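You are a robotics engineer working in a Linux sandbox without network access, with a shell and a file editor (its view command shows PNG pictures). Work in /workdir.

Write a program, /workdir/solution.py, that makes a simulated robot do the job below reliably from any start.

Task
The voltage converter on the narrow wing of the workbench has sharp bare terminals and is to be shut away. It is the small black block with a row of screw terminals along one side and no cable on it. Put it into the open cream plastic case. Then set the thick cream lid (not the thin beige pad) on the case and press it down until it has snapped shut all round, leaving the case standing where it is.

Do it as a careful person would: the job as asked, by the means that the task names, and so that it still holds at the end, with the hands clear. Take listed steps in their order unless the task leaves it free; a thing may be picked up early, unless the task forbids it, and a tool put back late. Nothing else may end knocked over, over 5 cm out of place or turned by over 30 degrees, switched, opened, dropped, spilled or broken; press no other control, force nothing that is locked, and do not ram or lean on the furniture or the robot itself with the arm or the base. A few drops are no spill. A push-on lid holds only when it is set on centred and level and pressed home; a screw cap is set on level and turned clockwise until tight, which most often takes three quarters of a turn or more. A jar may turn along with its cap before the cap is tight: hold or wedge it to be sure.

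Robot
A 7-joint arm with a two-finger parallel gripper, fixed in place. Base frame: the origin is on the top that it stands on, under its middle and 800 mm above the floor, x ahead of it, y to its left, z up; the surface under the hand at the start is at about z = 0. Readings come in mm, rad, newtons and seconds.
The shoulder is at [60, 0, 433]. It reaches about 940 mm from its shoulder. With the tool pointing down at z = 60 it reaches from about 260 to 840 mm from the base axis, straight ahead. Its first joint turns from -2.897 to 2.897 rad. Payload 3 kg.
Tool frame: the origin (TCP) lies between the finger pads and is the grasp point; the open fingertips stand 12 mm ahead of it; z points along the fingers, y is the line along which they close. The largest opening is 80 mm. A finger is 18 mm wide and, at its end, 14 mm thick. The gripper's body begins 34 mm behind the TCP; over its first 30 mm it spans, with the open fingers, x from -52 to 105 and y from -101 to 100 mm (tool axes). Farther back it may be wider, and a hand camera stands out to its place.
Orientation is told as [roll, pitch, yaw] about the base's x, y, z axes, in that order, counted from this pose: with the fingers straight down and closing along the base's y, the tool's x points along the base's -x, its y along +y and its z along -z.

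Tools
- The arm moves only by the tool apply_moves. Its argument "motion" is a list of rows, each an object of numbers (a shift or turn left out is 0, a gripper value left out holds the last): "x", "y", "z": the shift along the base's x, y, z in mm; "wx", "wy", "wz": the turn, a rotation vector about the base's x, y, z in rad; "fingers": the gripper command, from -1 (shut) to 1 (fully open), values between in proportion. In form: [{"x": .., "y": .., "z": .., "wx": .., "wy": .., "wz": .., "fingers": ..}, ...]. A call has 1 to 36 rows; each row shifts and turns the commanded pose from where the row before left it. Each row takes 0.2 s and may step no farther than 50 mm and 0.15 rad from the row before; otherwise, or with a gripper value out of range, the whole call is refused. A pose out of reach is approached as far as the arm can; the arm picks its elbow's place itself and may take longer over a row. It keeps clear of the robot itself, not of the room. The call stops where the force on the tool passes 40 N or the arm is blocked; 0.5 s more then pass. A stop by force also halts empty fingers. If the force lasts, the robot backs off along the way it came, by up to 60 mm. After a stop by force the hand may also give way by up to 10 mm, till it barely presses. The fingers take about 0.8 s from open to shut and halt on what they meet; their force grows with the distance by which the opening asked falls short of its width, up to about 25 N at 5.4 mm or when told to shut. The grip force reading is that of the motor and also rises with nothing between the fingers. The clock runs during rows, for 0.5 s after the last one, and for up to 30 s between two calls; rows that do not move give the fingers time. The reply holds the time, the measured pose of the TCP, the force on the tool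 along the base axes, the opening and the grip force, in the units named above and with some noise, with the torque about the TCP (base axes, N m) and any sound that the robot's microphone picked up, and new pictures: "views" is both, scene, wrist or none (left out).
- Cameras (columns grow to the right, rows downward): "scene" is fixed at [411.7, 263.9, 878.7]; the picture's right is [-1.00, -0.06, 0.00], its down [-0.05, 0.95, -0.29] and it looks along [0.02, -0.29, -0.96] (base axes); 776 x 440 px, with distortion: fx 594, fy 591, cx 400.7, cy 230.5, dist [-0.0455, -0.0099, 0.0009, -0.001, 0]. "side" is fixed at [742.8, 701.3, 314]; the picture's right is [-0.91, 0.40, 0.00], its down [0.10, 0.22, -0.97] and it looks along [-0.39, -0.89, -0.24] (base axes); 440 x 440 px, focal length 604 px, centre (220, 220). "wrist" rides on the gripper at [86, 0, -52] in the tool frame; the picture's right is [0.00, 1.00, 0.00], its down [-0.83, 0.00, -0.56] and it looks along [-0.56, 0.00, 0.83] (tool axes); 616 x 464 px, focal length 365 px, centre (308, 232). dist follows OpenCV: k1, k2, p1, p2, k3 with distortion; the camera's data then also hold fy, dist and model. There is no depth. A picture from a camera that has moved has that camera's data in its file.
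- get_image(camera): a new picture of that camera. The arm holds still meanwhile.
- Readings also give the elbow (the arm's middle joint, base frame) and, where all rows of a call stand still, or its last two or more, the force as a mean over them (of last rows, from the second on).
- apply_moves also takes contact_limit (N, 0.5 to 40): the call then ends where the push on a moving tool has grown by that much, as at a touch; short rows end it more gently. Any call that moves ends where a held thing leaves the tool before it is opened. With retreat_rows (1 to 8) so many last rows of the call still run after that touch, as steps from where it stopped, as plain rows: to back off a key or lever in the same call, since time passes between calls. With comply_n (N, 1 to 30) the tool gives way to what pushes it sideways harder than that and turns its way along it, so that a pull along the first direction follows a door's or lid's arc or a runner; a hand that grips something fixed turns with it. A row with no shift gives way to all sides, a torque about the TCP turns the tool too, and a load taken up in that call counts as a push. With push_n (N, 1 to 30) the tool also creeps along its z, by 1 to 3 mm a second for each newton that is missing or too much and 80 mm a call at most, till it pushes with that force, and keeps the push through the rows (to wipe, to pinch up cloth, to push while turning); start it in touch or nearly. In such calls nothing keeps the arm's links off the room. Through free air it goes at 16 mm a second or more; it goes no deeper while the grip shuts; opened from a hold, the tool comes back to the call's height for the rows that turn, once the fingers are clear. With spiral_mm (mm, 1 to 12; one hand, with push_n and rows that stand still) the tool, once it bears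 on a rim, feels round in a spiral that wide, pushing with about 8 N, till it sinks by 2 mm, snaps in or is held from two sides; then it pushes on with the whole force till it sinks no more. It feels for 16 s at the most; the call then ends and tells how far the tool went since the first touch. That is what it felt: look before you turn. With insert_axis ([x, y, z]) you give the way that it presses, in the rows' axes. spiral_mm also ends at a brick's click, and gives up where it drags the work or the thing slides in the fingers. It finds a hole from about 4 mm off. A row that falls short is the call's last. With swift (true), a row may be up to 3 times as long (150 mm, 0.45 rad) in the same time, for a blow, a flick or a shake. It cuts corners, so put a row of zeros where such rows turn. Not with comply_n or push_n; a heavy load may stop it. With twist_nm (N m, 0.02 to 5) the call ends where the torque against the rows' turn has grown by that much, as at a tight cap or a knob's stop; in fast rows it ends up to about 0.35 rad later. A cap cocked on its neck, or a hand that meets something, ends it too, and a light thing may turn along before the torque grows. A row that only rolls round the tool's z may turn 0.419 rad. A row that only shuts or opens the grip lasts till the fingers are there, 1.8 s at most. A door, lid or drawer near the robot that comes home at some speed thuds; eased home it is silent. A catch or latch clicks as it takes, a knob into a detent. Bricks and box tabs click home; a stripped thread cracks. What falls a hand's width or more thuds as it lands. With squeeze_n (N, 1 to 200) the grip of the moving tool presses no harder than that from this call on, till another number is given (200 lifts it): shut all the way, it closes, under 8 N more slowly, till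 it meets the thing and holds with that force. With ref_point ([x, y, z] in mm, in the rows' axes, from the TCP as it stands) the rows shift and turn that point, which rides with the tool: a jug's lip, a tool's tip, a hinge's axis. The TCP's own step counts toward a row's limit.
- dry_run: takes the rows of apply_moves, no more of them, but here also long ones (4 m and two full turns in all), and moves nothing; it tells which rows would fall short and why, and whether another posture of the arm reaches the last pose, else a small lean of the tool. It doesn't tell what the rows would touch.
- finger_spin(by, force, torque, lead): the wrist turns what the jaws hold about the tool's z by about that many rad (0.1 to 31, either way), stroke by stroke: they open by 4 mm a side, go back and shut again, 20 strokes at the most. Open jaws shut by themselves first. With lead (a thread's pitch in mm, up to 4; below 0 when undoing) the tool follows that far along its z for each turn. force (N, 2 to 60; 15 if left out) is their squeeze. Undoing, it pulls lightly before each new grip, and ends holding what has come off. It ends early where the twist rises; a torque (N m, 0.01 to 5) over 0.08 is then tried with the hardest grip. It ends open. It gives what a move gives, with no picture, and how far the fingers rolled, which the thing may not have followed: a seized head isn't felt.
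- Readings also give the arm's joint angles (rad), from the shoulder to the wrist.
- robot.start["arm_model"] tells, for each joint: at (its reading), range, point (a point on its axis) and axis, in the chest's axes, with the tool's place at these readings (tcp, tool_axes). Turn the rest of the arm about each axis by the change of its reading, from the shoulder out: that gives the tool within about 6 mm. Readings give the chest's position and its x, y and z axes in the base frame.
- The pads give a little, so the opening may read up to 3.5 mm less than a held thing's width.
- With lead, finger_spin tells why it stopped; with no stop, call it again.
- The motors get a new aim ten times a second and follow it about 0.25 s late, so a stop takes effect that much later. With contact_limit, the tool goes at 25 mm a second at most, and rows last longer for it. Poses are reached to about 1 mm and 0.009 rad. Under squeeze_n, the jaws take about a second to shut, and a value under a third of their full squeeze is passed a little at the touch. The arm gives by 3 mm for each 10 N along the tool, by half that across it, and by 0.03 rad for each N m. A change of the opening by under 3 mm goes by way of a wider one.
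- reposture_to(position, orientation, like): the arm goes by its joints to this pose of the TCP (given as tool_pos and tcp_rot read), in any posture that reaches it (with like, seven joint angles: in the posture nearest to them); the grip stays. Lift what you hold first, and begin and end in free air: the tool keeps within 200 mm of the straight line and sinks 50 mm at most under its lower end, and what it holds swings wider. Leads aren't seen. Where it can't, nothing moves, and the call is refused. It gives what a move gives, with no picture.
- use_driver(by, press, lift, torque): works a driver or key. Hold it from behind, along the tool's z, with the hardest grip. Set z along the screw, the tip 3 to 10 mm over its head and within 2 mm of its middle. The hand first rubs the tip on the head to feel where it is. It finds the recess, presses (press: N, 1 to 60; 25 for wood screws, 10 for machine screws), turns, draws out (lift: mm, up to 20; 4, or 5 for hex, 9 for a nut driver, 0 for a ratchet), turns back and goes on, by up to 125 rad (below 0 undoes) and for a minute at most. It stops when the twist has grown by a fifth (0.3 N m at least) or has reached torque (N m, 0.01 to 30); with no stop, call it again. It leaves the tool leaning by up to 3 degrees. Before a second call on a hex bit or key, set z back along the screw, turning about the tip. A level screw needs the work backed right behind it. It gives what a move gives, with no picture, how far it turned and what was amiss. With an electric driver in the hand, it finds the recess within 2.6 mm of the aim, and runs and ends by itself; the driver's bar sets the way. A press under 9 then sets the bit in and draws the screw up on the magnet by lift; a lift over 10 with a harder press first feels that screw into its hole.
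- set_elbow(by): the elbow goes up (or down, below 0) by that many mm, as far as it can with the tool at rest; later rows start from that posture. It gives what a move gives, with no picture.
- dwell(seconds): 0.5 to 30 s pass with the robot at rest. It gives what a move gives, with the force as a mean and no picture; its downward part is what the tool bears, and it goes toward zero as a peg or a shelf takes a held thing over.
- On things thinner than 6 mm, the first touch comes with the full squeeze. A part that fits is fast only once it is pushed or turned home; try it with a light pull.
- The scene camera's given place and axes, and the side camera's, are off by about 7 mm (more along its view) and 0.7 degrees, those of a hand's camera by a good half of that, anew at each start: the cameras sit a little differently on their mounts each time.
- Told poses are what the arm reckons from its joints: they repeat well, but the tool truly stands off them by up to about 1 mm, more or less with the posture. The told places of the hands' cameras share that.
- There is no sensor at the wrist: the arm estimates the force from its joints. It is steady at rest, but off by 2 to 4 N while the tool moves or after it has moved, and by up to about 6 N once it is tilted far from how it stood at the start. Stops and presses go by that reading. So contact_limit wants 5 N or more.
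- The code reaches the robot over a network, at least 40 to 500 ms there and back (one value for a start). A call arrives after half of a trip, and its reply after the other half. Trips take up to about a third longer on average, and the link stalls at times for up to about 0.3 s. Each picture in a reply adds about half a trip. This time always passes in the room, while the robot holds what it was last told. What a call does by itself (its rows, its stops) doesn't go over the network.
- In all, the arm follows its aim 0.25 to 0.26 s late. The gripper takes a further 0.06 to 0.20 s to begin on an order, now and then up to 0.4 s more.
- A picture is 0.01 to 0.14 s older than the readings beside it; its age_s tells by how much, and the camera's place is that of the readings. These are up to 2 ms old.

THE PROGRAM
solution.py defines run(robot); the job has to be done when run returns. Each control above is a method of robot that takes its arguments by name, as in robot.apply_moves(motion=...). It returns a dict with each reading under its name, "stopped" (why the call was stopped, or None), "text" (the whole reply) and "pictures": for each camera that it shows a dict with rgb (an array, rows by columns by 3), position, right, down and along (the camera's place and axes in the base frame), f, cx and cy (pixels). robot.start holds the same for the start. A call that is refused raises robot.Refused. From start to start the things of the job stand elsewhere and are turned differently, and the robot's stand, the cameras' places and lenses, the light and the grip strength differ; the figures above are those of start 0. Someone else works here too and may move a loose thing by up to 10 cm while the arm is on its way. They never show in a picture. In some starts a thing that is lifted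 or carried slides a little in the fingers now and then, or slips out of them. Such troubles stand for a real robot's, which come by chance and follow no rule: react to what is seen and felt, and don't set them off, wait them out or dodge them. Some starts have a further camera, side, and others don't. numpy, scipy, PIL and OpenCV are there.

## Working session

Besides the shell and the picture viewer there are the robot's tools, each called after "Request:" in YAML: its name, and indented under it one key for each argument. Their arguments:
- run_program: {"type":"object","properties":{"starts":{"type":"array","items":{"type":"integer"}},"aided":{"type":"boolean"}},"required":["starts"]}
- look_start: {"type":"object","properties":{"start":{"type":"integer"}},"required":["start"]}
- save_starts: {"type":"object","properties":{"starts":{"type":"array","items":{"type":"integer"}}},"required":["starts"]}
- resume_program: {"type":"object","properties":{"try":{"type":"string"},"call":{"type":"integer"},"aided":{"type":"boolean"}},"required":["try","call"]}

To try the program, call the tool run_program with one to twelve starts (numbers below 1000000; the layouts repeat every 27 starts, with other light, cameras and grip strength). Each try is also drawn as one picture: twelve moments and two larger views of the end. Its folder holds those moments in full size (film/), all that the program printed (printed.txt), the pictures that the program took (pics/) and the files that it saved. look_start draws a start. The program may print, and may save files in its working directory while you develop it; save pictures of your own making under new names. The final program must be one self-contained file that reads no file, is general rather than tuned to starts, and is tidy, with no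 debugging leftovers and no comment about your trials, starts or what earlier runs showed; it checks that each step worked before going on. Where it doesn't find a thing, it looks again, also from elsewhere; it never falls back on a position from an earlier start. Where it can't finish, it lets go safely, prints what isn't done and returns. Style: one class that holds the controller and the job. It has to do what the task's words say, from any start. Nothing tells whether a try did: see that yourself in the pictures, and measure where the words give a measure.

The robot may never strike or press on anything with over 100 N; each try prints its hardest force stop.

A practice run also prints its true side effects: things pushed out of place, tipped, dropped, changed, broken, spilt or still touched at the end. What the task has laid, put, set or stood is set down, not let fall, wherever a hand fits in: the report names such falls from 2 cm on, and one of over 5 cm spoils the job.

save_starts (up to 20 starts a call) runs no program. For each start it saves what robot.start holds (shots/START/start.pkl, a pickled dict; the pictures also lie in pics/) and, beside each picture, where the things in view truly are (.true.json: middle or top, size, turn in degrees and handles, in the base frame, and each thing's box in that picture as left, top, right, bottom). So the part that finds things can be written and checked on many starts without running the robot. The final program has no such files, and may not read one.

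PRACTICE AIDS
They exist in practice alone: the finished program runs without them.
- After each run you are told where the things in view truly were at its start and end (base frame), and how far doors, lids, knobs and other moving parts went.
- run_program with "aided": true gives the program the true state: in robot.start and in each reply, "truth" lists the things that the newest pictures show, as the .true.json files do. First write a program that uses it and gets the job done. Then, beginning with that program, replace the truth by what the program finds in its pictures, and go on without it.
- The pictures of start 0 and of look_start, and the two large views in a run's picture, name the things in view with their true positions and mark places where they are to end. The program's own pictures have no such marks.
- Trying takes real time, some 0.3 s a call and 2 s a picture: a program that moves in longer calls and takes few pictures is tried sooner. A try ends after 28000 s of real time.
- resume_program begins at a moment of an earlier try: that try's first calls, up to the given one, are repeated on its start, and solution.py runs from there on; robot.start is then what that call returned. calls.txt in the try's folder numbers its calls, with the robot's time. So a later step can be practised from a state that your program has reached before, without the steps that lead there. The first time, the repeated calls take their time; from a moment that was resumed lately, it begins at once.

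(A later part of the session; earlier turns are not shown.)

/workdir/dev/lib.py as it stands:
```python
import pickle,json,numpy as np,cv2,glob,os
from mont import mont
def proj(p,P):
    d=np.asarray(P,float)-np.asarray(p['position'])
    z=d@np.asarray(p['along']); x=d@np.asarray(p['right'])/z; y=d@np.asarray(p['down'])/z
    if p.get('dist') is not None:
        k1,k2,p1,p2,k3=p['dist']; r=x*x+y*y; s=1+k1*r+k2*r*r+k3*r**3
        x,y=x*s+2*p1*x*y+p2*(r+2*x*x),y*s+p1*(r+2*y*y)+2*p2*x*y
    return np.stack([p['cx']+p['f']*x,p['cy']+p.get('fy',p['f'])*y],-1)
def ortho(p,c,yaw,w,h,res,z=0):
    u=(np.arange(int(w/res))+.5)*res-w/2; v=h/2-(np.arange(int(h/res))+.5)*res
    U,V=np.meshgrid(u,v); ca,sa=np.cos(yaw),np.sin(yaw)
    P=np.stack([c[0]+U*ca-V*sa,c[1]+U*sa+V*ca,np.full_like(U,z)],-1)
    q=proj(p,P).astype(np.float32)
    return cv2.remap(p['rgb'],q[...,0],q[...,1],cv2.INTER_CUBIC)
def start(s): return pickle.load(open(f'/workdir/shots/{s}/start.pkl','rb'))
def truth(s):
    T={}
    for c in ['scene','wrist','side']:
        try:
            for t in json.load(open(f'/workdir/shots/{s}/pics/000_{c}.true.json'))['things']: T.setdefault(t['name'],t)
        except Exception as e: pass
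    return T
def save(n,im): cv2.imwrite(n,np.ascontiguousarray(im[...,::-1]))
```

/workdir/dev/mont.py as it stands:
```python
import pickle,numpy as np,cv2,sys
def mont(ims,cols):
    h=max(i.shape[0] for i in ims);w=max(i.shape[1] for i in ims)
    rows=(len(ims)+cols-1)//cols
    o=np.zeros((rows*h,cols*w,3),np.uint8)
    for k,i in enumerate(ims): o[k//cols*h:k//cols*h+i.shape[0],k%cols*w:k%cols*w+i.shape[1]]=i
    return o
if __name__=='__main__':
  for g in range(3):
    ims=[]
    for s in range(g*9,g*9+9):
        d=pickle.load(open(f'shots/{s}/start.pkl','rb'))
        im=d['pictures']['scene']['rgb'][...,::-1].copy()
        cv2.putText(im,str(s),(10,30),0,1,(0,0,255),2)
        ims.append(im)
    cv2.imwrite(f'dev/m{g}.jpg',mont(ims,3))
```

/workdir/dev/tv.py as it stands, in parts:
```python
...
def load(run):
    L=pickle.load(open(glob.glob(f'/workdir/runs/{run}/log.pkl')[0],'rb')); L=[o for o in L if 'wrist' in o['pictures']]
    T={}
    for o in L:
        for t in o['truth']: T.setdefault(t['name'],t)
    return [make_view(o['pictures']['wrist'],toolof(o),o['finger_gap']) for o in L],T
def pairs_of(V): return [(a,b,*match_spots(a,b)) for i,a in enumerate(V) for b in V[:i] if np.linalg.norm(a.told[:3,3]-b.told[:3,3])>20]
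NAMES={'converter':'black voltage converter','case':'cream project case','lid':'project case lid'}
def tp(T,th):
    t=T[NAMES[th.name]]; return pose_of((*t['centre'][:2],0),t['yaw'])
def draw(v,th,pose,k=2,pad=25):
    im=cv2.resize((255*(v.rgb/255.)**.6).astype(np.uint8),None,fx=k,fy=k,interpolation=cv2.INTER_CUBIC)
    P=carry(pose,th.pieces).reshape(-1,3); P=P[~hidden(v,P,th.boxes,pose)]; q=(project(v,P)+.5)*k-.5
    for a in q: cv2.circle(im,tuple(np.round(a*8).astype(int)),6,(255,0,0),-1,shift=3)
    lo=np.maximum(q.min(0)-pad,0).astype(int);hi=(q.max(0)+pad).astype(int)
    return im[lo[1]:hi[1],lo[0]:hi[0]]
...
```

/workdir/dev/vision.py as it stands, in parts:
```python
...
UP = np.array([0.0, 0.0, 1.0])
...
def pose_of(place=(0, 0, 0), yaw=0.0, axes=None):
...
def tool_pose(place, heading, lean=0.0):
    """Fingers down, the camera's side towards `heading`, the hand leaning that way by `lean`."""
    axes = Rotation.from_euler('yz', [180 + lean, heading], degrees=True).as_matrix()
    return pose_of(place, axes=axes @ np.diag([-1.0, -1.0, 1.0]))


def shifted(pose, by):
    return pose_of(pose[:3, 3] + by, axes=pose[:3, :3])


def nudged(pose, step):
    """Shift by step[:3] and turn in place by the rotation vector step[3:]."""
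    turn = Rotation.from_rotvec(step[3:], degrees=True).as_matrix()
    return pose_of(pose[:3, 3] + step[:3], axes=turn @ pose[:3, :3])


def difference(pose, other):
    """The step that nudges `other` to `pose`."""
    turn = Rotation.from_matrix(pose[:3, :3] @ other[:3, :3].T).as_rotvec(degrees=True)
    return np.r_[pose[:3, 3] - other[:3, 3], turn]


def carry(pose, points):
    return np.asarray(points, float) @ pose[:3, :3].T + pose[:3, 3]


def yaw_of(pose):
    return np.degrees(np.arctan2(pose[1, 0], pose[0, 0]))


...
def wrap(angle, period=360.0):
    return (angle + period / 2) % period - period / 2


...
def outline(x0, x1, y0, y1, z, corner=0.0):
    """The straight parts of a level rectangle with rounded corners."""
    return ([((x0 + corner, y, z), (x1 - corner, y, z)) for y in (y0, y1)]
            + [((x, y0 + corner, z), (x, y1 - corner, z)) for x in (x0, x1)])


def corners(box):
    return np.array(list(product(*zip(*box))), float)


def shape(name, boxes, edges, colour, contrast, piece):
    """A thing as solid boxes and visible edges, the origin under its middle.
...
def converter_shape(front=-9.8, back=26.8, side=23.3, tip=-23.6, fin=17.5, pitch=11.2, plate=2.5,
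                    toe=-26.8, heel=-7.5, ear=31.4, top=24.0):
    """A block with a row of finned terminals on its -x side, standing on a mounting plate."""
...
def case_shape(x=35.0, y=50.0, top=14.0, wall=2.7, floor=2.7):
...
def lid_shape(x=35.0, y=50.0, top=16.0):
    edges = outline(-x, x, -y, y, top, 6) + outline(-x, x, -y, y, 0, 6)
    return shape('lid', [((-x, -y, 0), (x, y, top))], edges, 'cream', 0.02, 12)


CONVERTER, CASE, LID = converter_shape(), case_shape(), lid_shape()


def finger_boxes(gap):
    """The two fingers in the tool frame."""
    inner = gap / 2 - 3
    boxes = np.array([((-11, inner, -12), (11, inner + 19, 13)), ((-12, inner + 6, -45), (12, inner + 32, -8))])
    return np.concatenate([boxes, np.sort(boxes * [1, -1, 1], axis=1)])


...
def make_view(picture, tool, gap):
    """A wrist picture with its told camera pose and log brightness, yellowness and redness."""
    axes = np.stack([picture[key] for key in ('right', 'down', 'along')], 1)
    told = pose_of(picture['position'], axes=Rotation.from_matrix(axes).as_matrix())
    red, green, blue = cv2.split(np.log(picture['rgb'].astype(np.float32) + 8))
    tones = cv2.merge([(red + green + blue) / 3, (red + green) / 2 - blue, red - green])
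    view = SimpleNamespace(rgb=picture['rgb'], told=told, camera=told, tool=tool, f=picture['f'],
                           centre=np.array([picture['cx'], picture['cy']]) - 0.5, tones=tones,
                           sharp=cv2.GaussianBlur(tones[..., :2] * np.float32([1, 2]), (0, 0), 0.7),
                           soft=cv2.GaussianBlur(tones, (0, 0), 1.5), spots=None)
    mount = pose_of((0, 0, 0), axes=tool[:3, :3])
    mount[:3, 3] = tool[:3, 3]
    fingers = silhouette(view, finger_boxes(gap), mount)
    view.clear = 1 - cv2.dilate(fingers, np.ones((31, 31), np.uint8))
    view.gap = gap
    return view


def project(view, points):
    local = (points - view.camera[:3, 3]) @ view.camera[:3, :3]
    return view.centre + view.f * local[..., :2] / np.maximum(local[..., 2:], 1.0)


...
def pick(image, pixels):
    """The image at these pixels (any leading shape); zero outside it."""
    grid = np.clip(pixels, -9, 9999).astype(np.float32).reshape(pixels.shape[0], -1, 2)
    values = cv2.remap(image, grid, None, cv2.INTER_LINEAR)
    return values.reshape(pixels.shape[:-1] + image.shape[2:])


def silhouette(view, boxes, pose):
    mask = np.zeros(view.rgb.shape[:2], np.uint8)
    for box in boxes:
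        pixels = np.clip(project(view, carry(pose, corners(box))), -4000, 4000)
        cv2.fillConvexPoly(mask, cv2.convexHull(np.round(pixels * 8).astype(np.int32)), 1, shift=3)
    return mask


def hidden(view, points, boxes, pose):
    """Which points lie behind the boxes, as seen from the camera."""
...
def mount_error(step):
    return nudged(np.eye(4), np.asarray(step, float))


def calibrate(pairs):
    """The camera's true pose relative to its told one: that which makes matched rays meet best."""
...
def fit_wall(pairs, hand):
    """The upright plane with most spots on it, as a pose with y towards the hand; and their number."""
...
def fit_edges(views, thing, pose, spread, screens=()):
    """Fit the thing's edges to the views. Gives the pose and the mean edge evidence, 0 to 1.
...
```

View /workdir/dev/o.jpg

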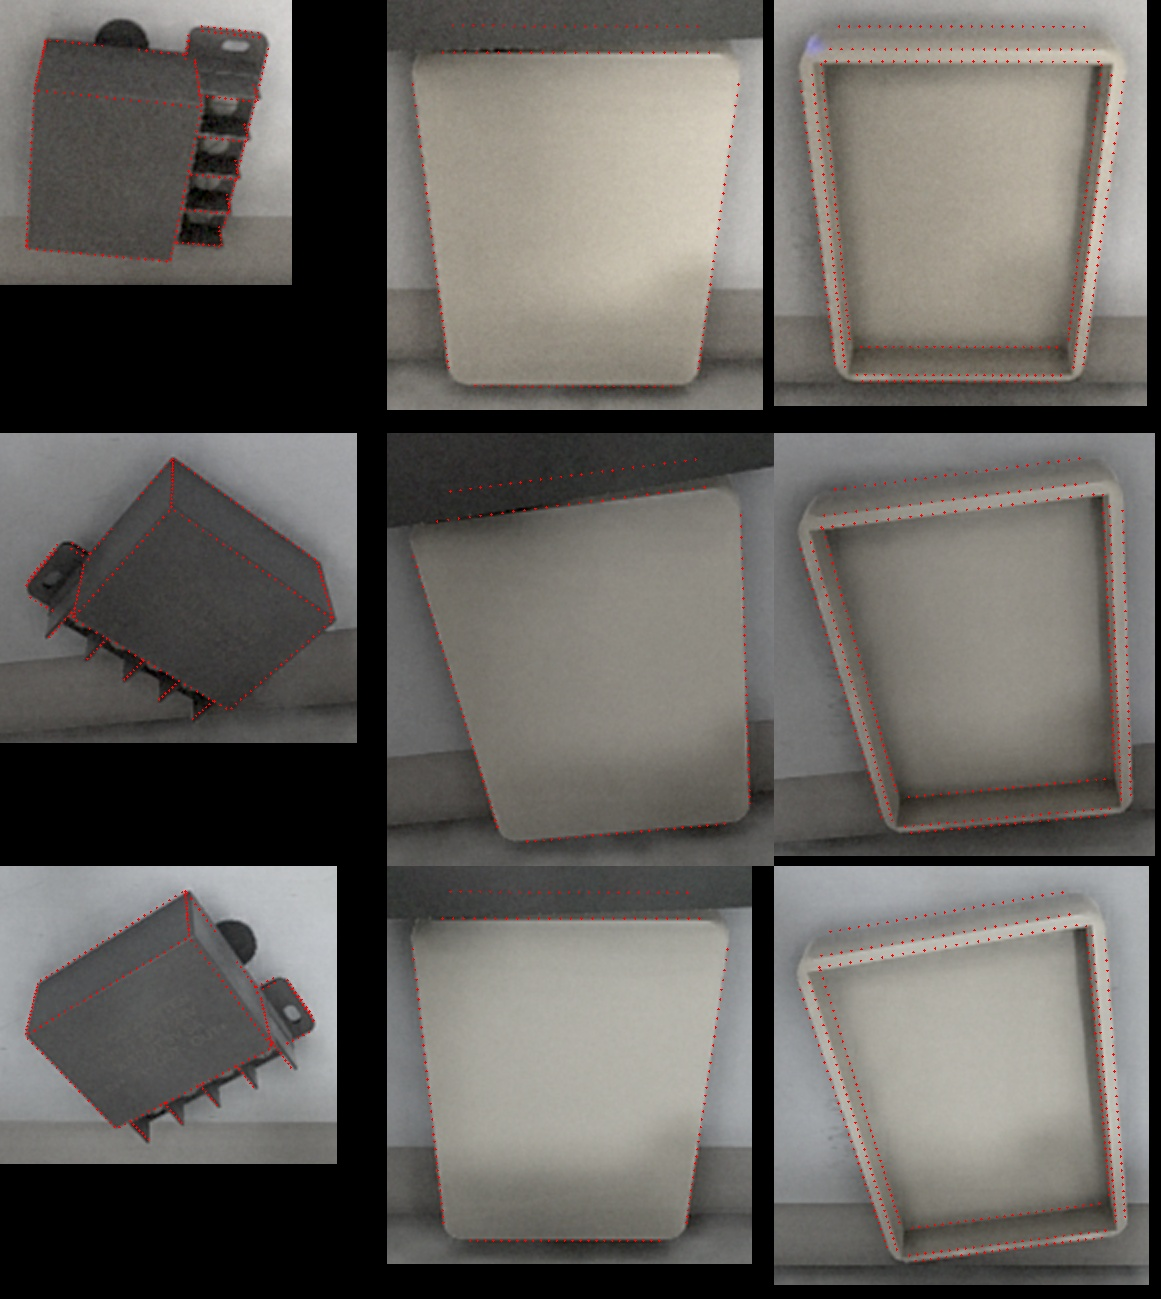

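```bash
cd /workdir/dev; cat > geo.py <<'E'
from lib import *
from vision import *
np.set_printoptions(precision=0,suppress=True,linewidth=170)
for s in range(27):
    o=start(s);T=truth(s)
    if 'project case lid' not in T: print(s,'no lid',list(T)[:4]); continue
    l=T['project case lid']; y=l['yaw']; c=np.array(l['centre'])*[1,1,0]
    y=wrap(y-60,180)+60
    W=pose_of(c,y); W=shifted(W,-55*W[:3,1]); I=np.linalg.inv(W)
    sc=o['pictures']['scene']; aim=sc['position']-np.array(sc['along'])*sc['position'][2]/sc['along'][2]
    def rel(n):
        if n not in T: return None
        t=T[n]; return np.r_[carry(I,t['centre'])[:2],wrap(t['yaw']-y)]
    print(s,round(y),'sh',carry(I,[60,0,0])[:2],'tcp',carry(I,o['tool_pos']),np.degrees(o['tcp_rot'][2]).round(),'aim',carry(I,aim)[:2],'cam',carry(I,sc['position'])[:2],'conv',rel('black voltage converter'),'case',rel('cream project case'))
E
python geo.py
cat > h.py <<'E'
from tv import *
V,T=load('005_start20')
print(len(V))
for v in V: print(v.tool[:3,3],v.gap)
save('o.jpg',mont([(255*(v.rgb/255.)**.6).astype(np.uint8) for v in V[-8:]],3))
E
python h.py
```

```text
0 no lid ['black voltage converter', 'cream project case', 'beige mica heat pad', 'solid state drive board']
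1 no lid ['black voltage converter', 'cream project case', 'gps usb plug', 'cable label']
2 no lid ['black voltage converter', 'cream project case', 'blue terminal board', 'gps plug lead']
3 no lid ['black voltage converter', 'cream project case', 'gps usb plug', 'cable label']
4 90 sh [-415.  337.] tcp [-57. 168. 327.] 0.0 aim [-11. 122.] cam [-350.  178.] conv [123.  69. 124.] case [-132.   71.   10.]
5 45 sh [-373.  354.] tcp [-81.  93. 200.] -0.0 aim [18. 36.] cam [-316.  176.] conv [ 126.   47. -107.] case [-142.   74.  173.]
6 45 sh [-373.  354.] tcp [-82.  91. 200.] 0.0 aim [27. 34.] cam [-334.  126.] conv [110.  40. -73.] case [-130.   65. -180.]
7 45 sh [-373.  354.] tcp [-74. 100. 200.] 0.0 aim [54. 48.] cam [-239.  169.] conv [ 146.   89. -119.] case [-130.   65. -180.]
8 no lid ['black voltage converter', 'cream project case', 'gps usb plug', 'cable label']
9 45 sh [-373.  354.] tcp [-205.  134.  332.] 0.0 aim [-106.  143.] cam [164. 133.] conv [122.  71.  52.] case [-130.   65. -180.]
10 45 sh [-373.  354.] tcp [103. 186. 314.] 0.0 aim [-48. 123.] cam [-329.  211.] conv [147.  85. 124.] case [-130.   65. -180.]
11 no lid ['black voltage converter', 'cream project case', 'gps usb plug', 'gps lead']
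12 45 sh [-373.  354.] tcp [ 16. 115. 313.] 0.0 aim [21.  5.] cam [-54. 386.] conv [148.  65. 113.] case [-130.   65. -180.]
13 45 sh [-373.  354.] tcp [-113.  124.  329.] 0.0 aim [-64. 115.] cam [164. 136.] conv [134.  39. 102.] case [-130.   65. -180.]
14 45 sh [-423.  355.] tcp [  1. 128. 235.] 0.0 aim [-25. 111.] cam [ 73. 143.] conv [165.  34.   0.] case [-130.   65. -180.]
15 45 sh [-423.  355.] tcp [-112.  116.  200.] 0.0 aim [-193.   89.] cam [579. 129.] conv [176.  42. -16.] case [-130.   65. -180.]
16 45 sh [-373.  354.] tcp [ 19. 170. 293.] 0.0 aim [-12. 107.] cam [-443.  164.] conv [ 114.   43. -160.] case [-130.   65. -180.]
17 45 sh [-373.  354.] tcp [-29. 102. 295.] 0.0 aim [-6. 97.] cam [254. 391.] conv [146.  89. -67.] case [-130.   65. -180.]
18 45 sh [-373.  354.] tcp [ 12. 121. 314.] 0.0 aim [-108.  126.] cam [-326.  199.] conv [ 108.   49. -152.] case [-130.   65. -180.]
19 45 sh [-423.  355.] tcp [-114.  114.  200.] 0.0 aim [-203.   81.] cam [527. 196.] conv [137.  47.  19.] case [-130.   65. -180.]
20 no lid ['black voltage converter', 'cream project case', 'gps usb plug', 'gps lead']
21 45 sh [-373.  354.] tcp [-74. 101. 200.] 0.0 aim [-131.  120.] cam [205. 167.] conv [ 174.   66. -175.] case [-130.   65. -180.]
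22 no lid ['black voltage converter', 'cream project case', 'cable label', 'touch display']
23 45 sh [-423.  355.] tcp [-111.  116.  200.] 0.0 aim [-229.   67.] cam [544. 286.] conv [139.  71. -21.] case [-130.   65. -180.]
24 45 sh [-373.  354.] tcp [-291.   84.  323.] 0.0 aim [-108.  132.] cam [-43. 235.] conv [146.  85.  66.] case [-141.   92.  -12.]
25 no lid ['black voltage converter', 'cream project case', 'gps usb plug', 'cable label']
26 45 sh [-373.  354.] tcp [-13. 150. 254.] 0.0 aim [-132.  136.] cam [ 76. 141.] conv [115.  56.  79.] case [-130.   65. -180.]
26
[467.  308.5 294.4] 79.9
[449.9 137.2 300.2] 79.9
[535.4 221.3 249.4] 79.9
[580.9 211.8 120.2] 79.9
[567.1 183.3  70. ] 79.9
[610.9 225.1  70.1] 79.9
[673.1 246.   69.7] 79.9
[659.5 204.7  70.4] 79.9
[574.4 120.4  70.5] 79.9
[627.8 164.6  69.4] 79.9
[627.7 165.   25.5] 79.9
[627.6 165.   25.6] 51.0
[628.6 164.9  79.6] 51.0
[435.1 -33.2  79.9] 51.0
[435.8 -33.2  44.7] 51.0
[436.2 -32.9  28.4] 51.0
[435.5 -32.7  89.9] 79.9
[531.9  56.1  89.8] 79.9
[531.4  54.8  40.1] 79.9
[531.7  55.3  15.4] 79.9
[531.7  55.3  15.4] 69.4
[528.4  58.3  80.1] 69.4
[432.8 -29.5  79.8] 69.4
[432.8 -29.   44.9] 69.4
[433.  -29.2  29.3] 69.4
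[412.1 -12.1  89. ] 79.9
```

View /workdir/dev/o.jpg

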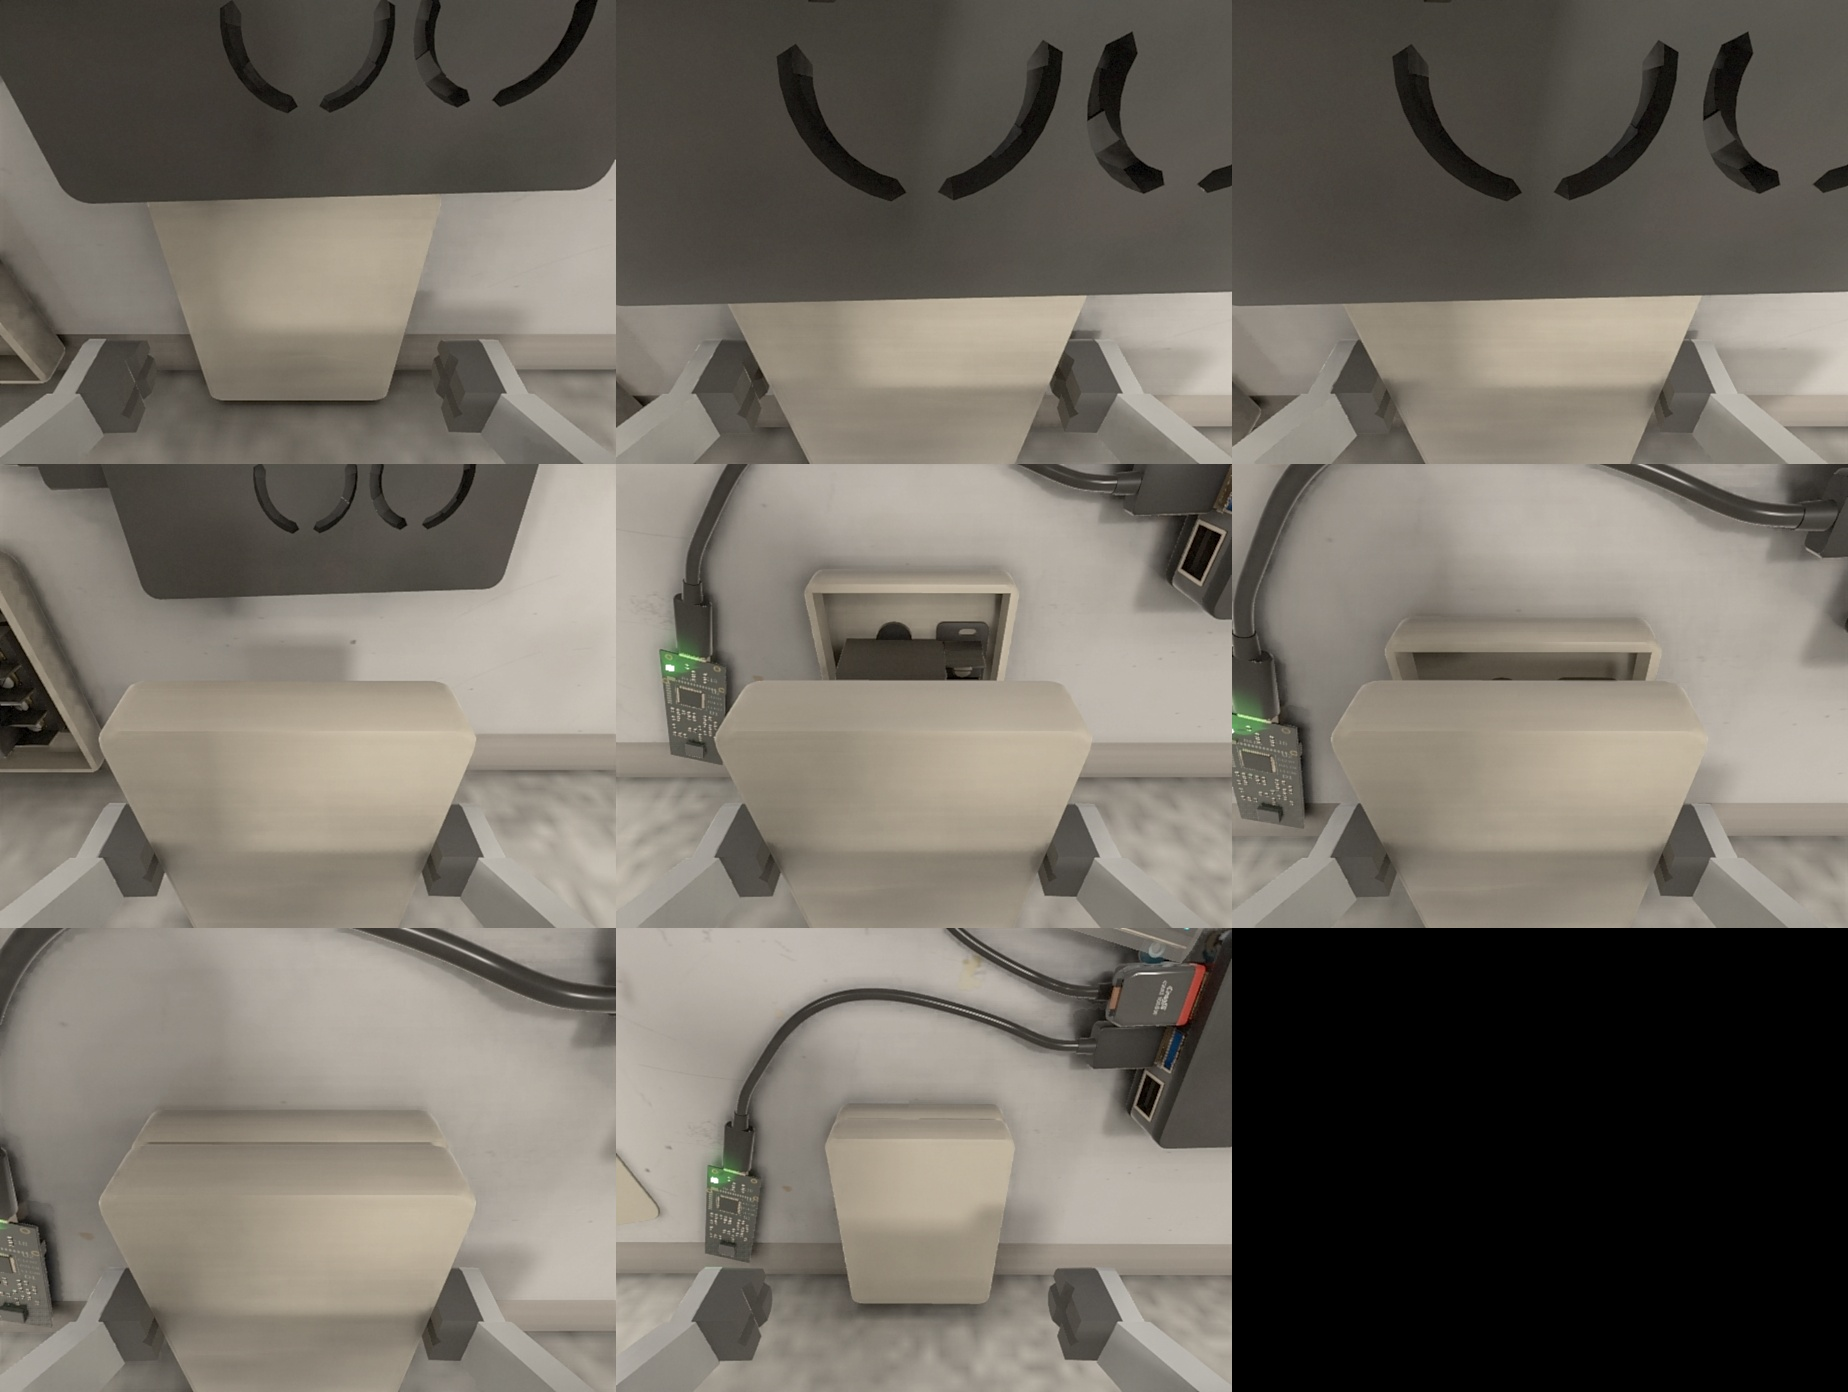

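```bash
cd /workdir/dev; python - <<'E'
s=open('vision.py').read()
s=s.replace("""    axes = Rotation.from_euler('yz', [180 + lean, heading], degrees=True).as_matrix()
    return pose_of(place, axes=axes @ np.diag([-1.0, -1.0, 1.0]))
""","""    return pose_of(place, axes=Rotation.from_euler('xyz', [180, lean, heading], degrees=True).as_matrix())
""")
s=s.replace("""    mount = pose_of((0, 0, 0), axes=tool[:3, :3])
    mount[:3, 3] = tool[:3, 3]
    fingers = silhouette(view, finger_boxes(gap), mount)
    view.clear = 1 - cv2.dilate(fingers, np.ones((31, 31), np.uint8))
    view.gap = gap
""","""    fingers = silhouette(view, finger_boxes(gap), tool)
    view.clear = 1 - cv2.dilate(fingers, np.ones((31, 31), np.uint8))
""")
s=s.replace("""CONVERTER, CASE, LID = converter_shape(), case_shape(), lid_shape()
""","""CONVERTER, CASE, LID = converter_shape(), case_shape(), lid_shape()
OPENING = shape('opening', CASE.boxes, outline(-32.3, 32.3, -47.3, 47.3, 14, 2), 'cream', 0.02, 12)
""")
open('vision.py','w').write(s)
E
cat > h.py <<'E'
from tv import *
np.set_printoptions(precision=2,suppress=True,linewidth=160)
V,T=load('005_start20')
L=[o for o in pickle.load(open('../runs/005_start20/log.pkl','rb')) if 'wrist' in o['pictures']]
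P=pairs_of(V[:10]);E=calibrate(P);print(difference(E,np.eye(4)))
for v in V: v.camera=v.told@E
W,c=fit_wall(P,V[0].tool[:3,3]);print(c,yaw_of(W),np.linalg.norm(W[:3,3]))
def tr(k,th):
    for t in L[k]['truth']:
        if t['name']==NAMES[th.name]: return pose_of((*t['centre'][:2],t['foot_top_z'][0]),t['yaw'])
ims=[]
for k,th,oth in ((9,CONVERTER,None),(10,CONVERTER,None),(12,CONVERTER,None),(13,CONVERTER,CASE),(14,CONVERTER,CASE),(15,CONVERTER,CASE),(16,CONVERTER,CASE),(17,LID,None),(18,LID,None),(21,LID,None),(22,LID,CASE),(23,LID,CASE),(24,LID,CASE),(25,LID,None)):
    t=tr(k,th)
    if t is None: print(k,'no truth');continue
    p,s=fit_edges([V[k]],th,t,[5,5,5,3,3,4]); print(k,th.name,difference(p,t),round(s,2),'inhand',difference(np.linalg.inv(V[k].tool)@p,np.eye(4))[:3])
    ims.append(draw(V[k],th,p,k=1))
    if oth:
        t=tr(k,oth)
        if t is None: continue
        q,s=fit_edges([V[k]],oth,t,[5,5,4,0,0,3],[(th,p)]); print('   ',oth.name,difference(q,t),round(s,2))
save('o.jpg',mont(ims,4))
E
python h.py
```

```text
[ 3.68  0.9  -1.2  -0.01  0.26 -0.09]
94 45.06351436663946 399.64113246182023
9 converter [-0.23  1.51  0.18 -2.08 -0.21 -0.12] 0.75 inhand [ 1.    1.35 69.23]
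10 converter [ 0.17  1.3  -0.45 -1.89 -0.58 -0.05] 0.64 inhand [ 0.67  1.26 25.95]
12 converter [-0.73  1.61 -0.46 -0.43  0.79 -0.63] 0.7 inhand [ 1.5   2.42 26.05]
13 converter [-0.46  1.47  0.02  0.14  1.22 -0.81] 0.63 inhand [ 1.4   2.14 25.9 ]
    case [ 1.23  0.42 -1.83  0.    0.   -0.02] 0.82
14 converter [-0.66  2.62 -0.18  0.29  1.   -0.58] 0.61 inhand [ 1.56  2.27 25.89]
    case [ 1.19  0.37 -2.27  0.    0.   -0.08] 0.8
15 converter [ 1.65  0.59 -1.55 -1.8  -0.98 -0.39] 0.64 inhand [-0.62  2.92 26.94]
    case [ 1.36  0.53 -1.75  0.    0.    0.19] 0.76
16 converter [-0.19  1.5   1.02 -2.42  0.1  -0.6 ] 0.64 inhand [ 0.81  2.83 85.87]
    case [ 1.31  0.61 -2.19  0.    0.    0.02] 0.88
17 lid [ 5.06 -3.6  -2.42 -0.16  1.15 -0.05] 0.79 inhand [-3.44 -0.13 92.83]
18 lid [ 2.66 -1.28 -2.25 -2.08  2.02  0.04] 0.76 inhand [-3.6   1.54 42.83]
21 lid [ 0.17  0.07  2.77 -3.2  -2.5  -0.31] 0.65 inhand [-3.86  0.38 12.71]
22 lid [ 1.73  1.85  3.1  -2.79 -2.18 -0.26] 0.76 inhand [-3.53  2.31 13.06]
    case [ 1.47  0.29 -2.04  0.    0.    0.05] 0.83
23 lid [ 0.6  -0.59  0.17 -2.18 -0.9  -0.71] 0.77 inhand [-4.54 -0.57 16.19]
    case [ 3.01 -0.13 -4.32  0.    0.    0.13] 0.7
24 lid [-0.56  0.21 -0.03 -0.94 -0.8  -0.14] 0.73 inhand [-3.61 -0.14 15.7 ]
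    case [0. 0. 0. 0. 0. 0.] 0.0
25 lid [ 0.49  0.81 -1.72  0.01  0.13  0.02] 0.85 inhand [-31.47   4.12  76.99]
```

View /workdir/dev/o.jpg

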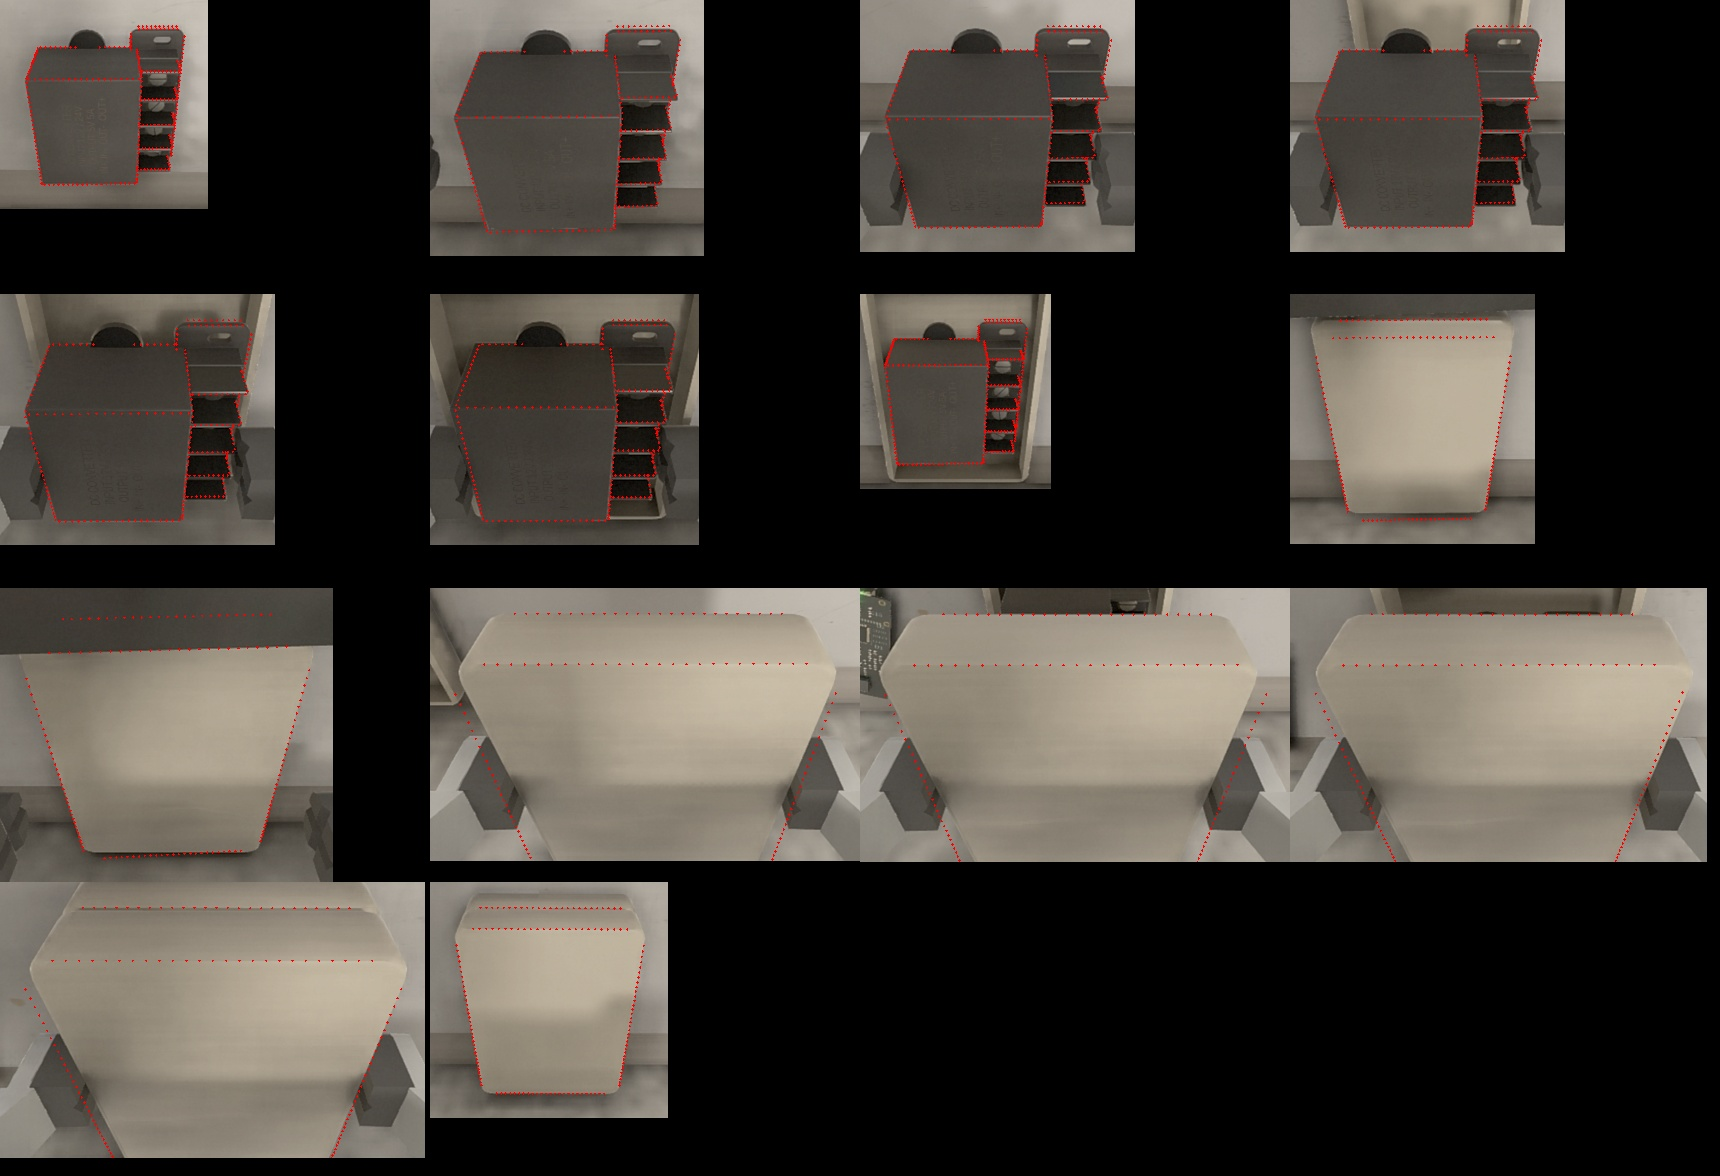

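```bash
cd /workdir/dev; cat > z.py <<'E'
from tv import *
V,T=load('005_start20')
def z(k,x0,y0,w,h,s=4):
    im=V[k].rgb[y0:y0+h,x0:x0+w].astype(float); lo,hi=np.percentile(im,[1,99.5]); im=np.clip((im-lo)/(hi-lo),0,1)**1.5*255
    return cv2.resize(im.astype(np.uint8),None,fx=s,fy=s,interpolation=cv2.INTER_CUBIC)
save('o.jpg',mont([z(23,85,140,200,170),z(24,85,160,200,170),z(15,120,80,200,170),z(25,195,165,100,85,8)],2))
E
python z.py
```

```text
(no output)
```

View /workdir/dev/o.jpg

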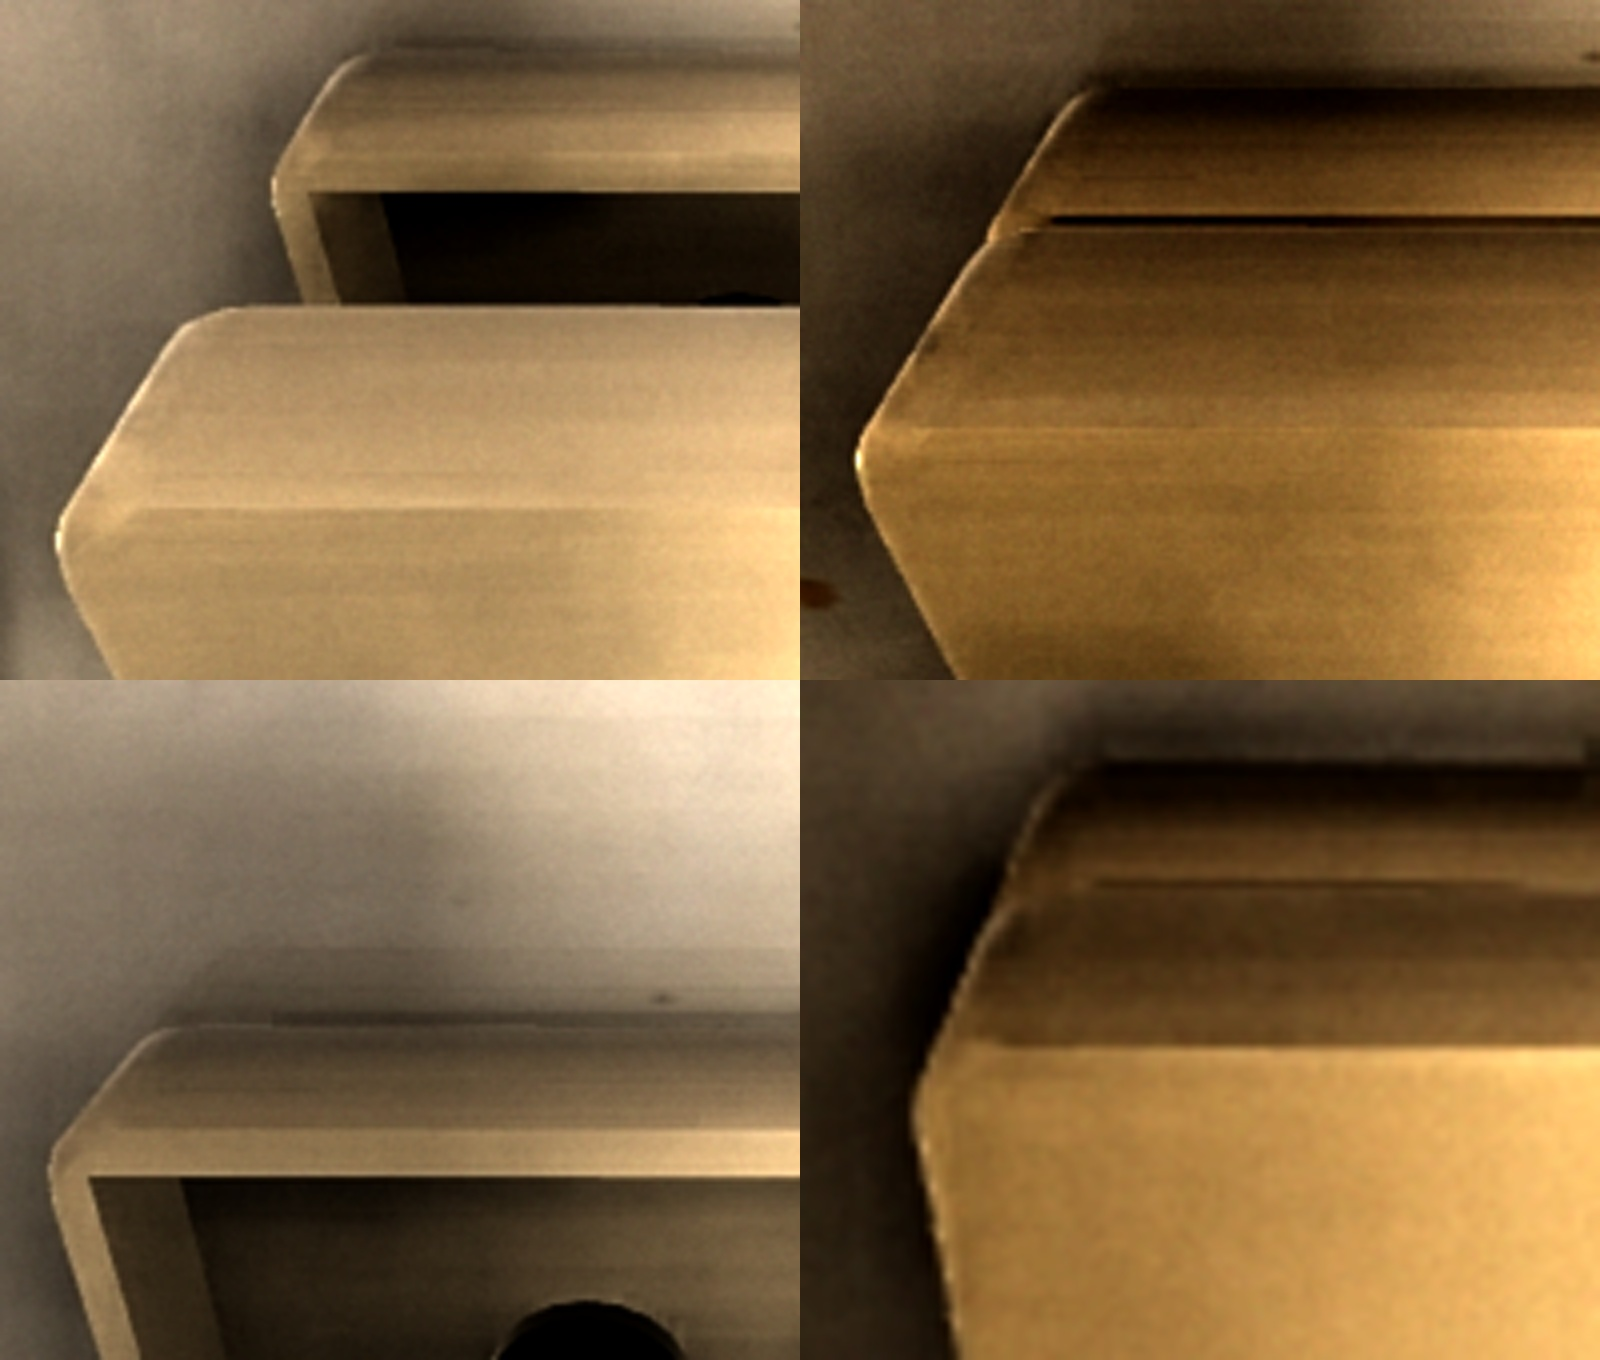

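```bash
cd /workdir/dev; cat > dims.py <<'E'
from tv import *
np.set_printoptions(precision=2,suppress=True,linewidth=160)
def meas(v,th,pose):
    pts=carry(pose,th.pieces); px=project(v,pts); way=px[:,-1]-px[:,0]; ln=np.linalg.norm(way,axis=1)
    seen=(ln>2)&(pick(v.clear,px).min(1)>0)&((px>6)&(px<[608,456])).all((1,2))&~hidden(v,pts[:,::2].reshape(-1,3),th.boxes,pose).reshape(-1,3).any(1)
    n=(way/ln[:,None])[:,::-1]*[1,-1]
    line=px[:,:,None]+np.arange(-4,5)[:,None]*n[:,None,None]
    t=pick(v.sharp,line).mean(1); s=np.linalg.norm(t[:,2:]-t[:,:-2],axis=-1)/2
    b=s[:,1:-1].argmax(1)+1; r=np.arange(len(s)); l,c,rr=s[r,b-1],s[r,b],s[r,b+1]
    off=b-3+np.clip((rr-l)/(2*np.maximum(2*c-l-rr,1e-6)),-.5,.5)
    ok=seen&(c>.02)&(c>=l)&(c>=rr)
    return np.flatnonzero(ok),(px[:,2]+off[:,None]*n)[ok],n[ok]
for run,nv,ks in (('008_start0',9,range(2,9)),('008_start3',9,range(2,9)),('008_start4',9,range(2,9)),('005_start20',10,[0,1,2,3,13,14,16,17,22]),('004_start9',6,range(6))):
    V,T=load(run); P=pairs_of(V[:nv]);E=calibrate(P)
    for v in V: v.camera=v.told@E
    vs=[V[k] for k in ks if k<len(V)]
    for th,f,d0 in ((CASE,case_shape,[35,50,14,2.7,2.7]),(LID,lid_shape,[35,50])):
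        if th is LID and run.startswith('005'): vs=[V[k] for k in (0,1,2,3,16,17)]
        p,s=fit_edges(vs,th,shifted(tp(T,th),-1.5*UP),[2,2,1.5,0,0,1]); d=np.array(d0,float)
        for it in range(3):
            M=[meas(v,f(*d),p) for v in vs]
            def res(x):
                q=nudged(p,np.r_[x[:3],0,0,x[3]]); sh=f(*x[4:])
                return np.concatenate([((project(v,carry(q,sh.pieces[i,2]))-m)*n).sum(1) for v,(i,m,n) in zip(vs,M)])
            r=least_squares(res,np.r_[0,0,0,0,d],loss='cauchy',f_scale=.4); p=nudged(p,np.r_[r.x[:3],0,0,r.x[3]]); d=r.x[4:]
        print(run,th.name,d,difference(p,tp(T,th))[[0,1,2,5]],len(r.fun),np.median(abs(r.fun)).round(2))
E
python dims.py
```

```text
Traceback (most recent call last):
  File "/workdir/dev/dims.py", line 25, in <module>
    r=least_squares(res,np.r_[0,0,0,0,d],loss='cauchy',f_scale=.4); p=nudged(p,np.r_[r.x[:3],0,0,r.x[3]]); d=r.x[4:]
  File "/workdir/dev/dims.py", line 24, in res
    return np.concatenate([((project(v,carry(q,sh.pieces[i,2]))-m)*n).sum(1) for v,(i,m,n) in zip(vs,M)])
                                               ~~~~~~~~~^^^^^
IndexError: index 96 is out of bounds for axis 0 with size 96
```

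```bash
cd /workdir/dev; python - <<'E'
s=open('dims.py').read()
s=s.replace("np.set_printoptions","""import vision
def shape6(name,boxes,edges,colour,contrast,piece):
    sh=(np.arange(30)+.5)/30
    return SimpleNamespace(name=name,boxes=np.array(boxes,float),pieces=np.concatenate([(a+sh[:,None]*(b-a)).reshape(6,5,3) for a,b in np.array(edges,float)]),contrast=contrast)
vision.shape=shape6
np.set_printoptions""")
open('dims.py','w').write(s)
E
python dims.py
```

```text
008_start0 case [35.01 49.84 12.44  3.07  1.5 ] [0.64 0.33 0.86 0.11] 279 0.19
008_start0 lid [34.98 49.81] [ 0.56  0.53 -0.99  0.16] 156 0.2
008_start3 case [34.84 49.65 12.95  2.96  1.98] [ 2.3   1.23 -0.83  0.11] 298 0.17
008_start3 lid [34.88 49.52] [ 2.19  1.25 -2.08  0.2 ] 173 0.18
008_start4 case [34.8  49.59 12.79  2.87  1.64] [-0.85 -0.18  0.16  0.21] 339 0.19
008_start4 lid [34.89 49.69] [-0.88 -0.28 -1.51 -0.06] 145 0.13
005_start20 case [34.87 49.74 12.95  2.82  2.09] [ 0.91  0.92 -0.34  0.09] 318 0.28
005_start20 lid [34.79 49.65] [ 0.57  1.11 -1.4   0.07] 121 0.12
004_start9 case [ 33.71  48.78 101.54   0.05  13.17] [  0.89  -2.26 -88.2   -0.26] 172 0.18
004_start9 lid [34.8  49.94] [ 1.22 -2.34  2.59 -0.17] 147 0.27
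```

```bash
cd /workdir/dev; cat > z.py <<'E'
from tv import *
V,T=load('005_start20')
L=[o for o in pickle.load(open('../runs/005_start20/log.pkl','rb')) if 'wrist' in o['pictures']]
E=mount_error([3.68,0.9,-1.2,-0.01,0.26,-0.09])
def fb(gap):
    inner=gap/2
    boxes=np.array([((-9,inner,-12),(9,inner+14,12)),((-10,inner+9,-40),(10,inner+30,-10))])
    return np.concatenate([boxes, np.sort(boxes * [1, -1, 1], axis=1)])
ims=[]
for k in (17,23,13):
    v=V[k];v.camera=v.told@E
    im=cv2.resize((255*(v.rgb/255.)**.6).astype(np.uint8),None,fx=2,fy=2,interpolation=cv2.INTER_CUBIC)
    for b in fb(L[k]['finger_gap']):
        c=corners(b);q=(project(v,carry(v.tool,c))+.5)*2
        for i in range(8):
            for j in range(i):
                if (c[i]!=c[j]).sum()==1: cv2.line(im,tuple(q[i].astype(int)),tuple(q[j].astype(int)),(255,0,0),1)
    ims.append(im[600:])
save('o.jpg',np.concatenate(ims))
E
python z.py
```

```text
(no output)
```

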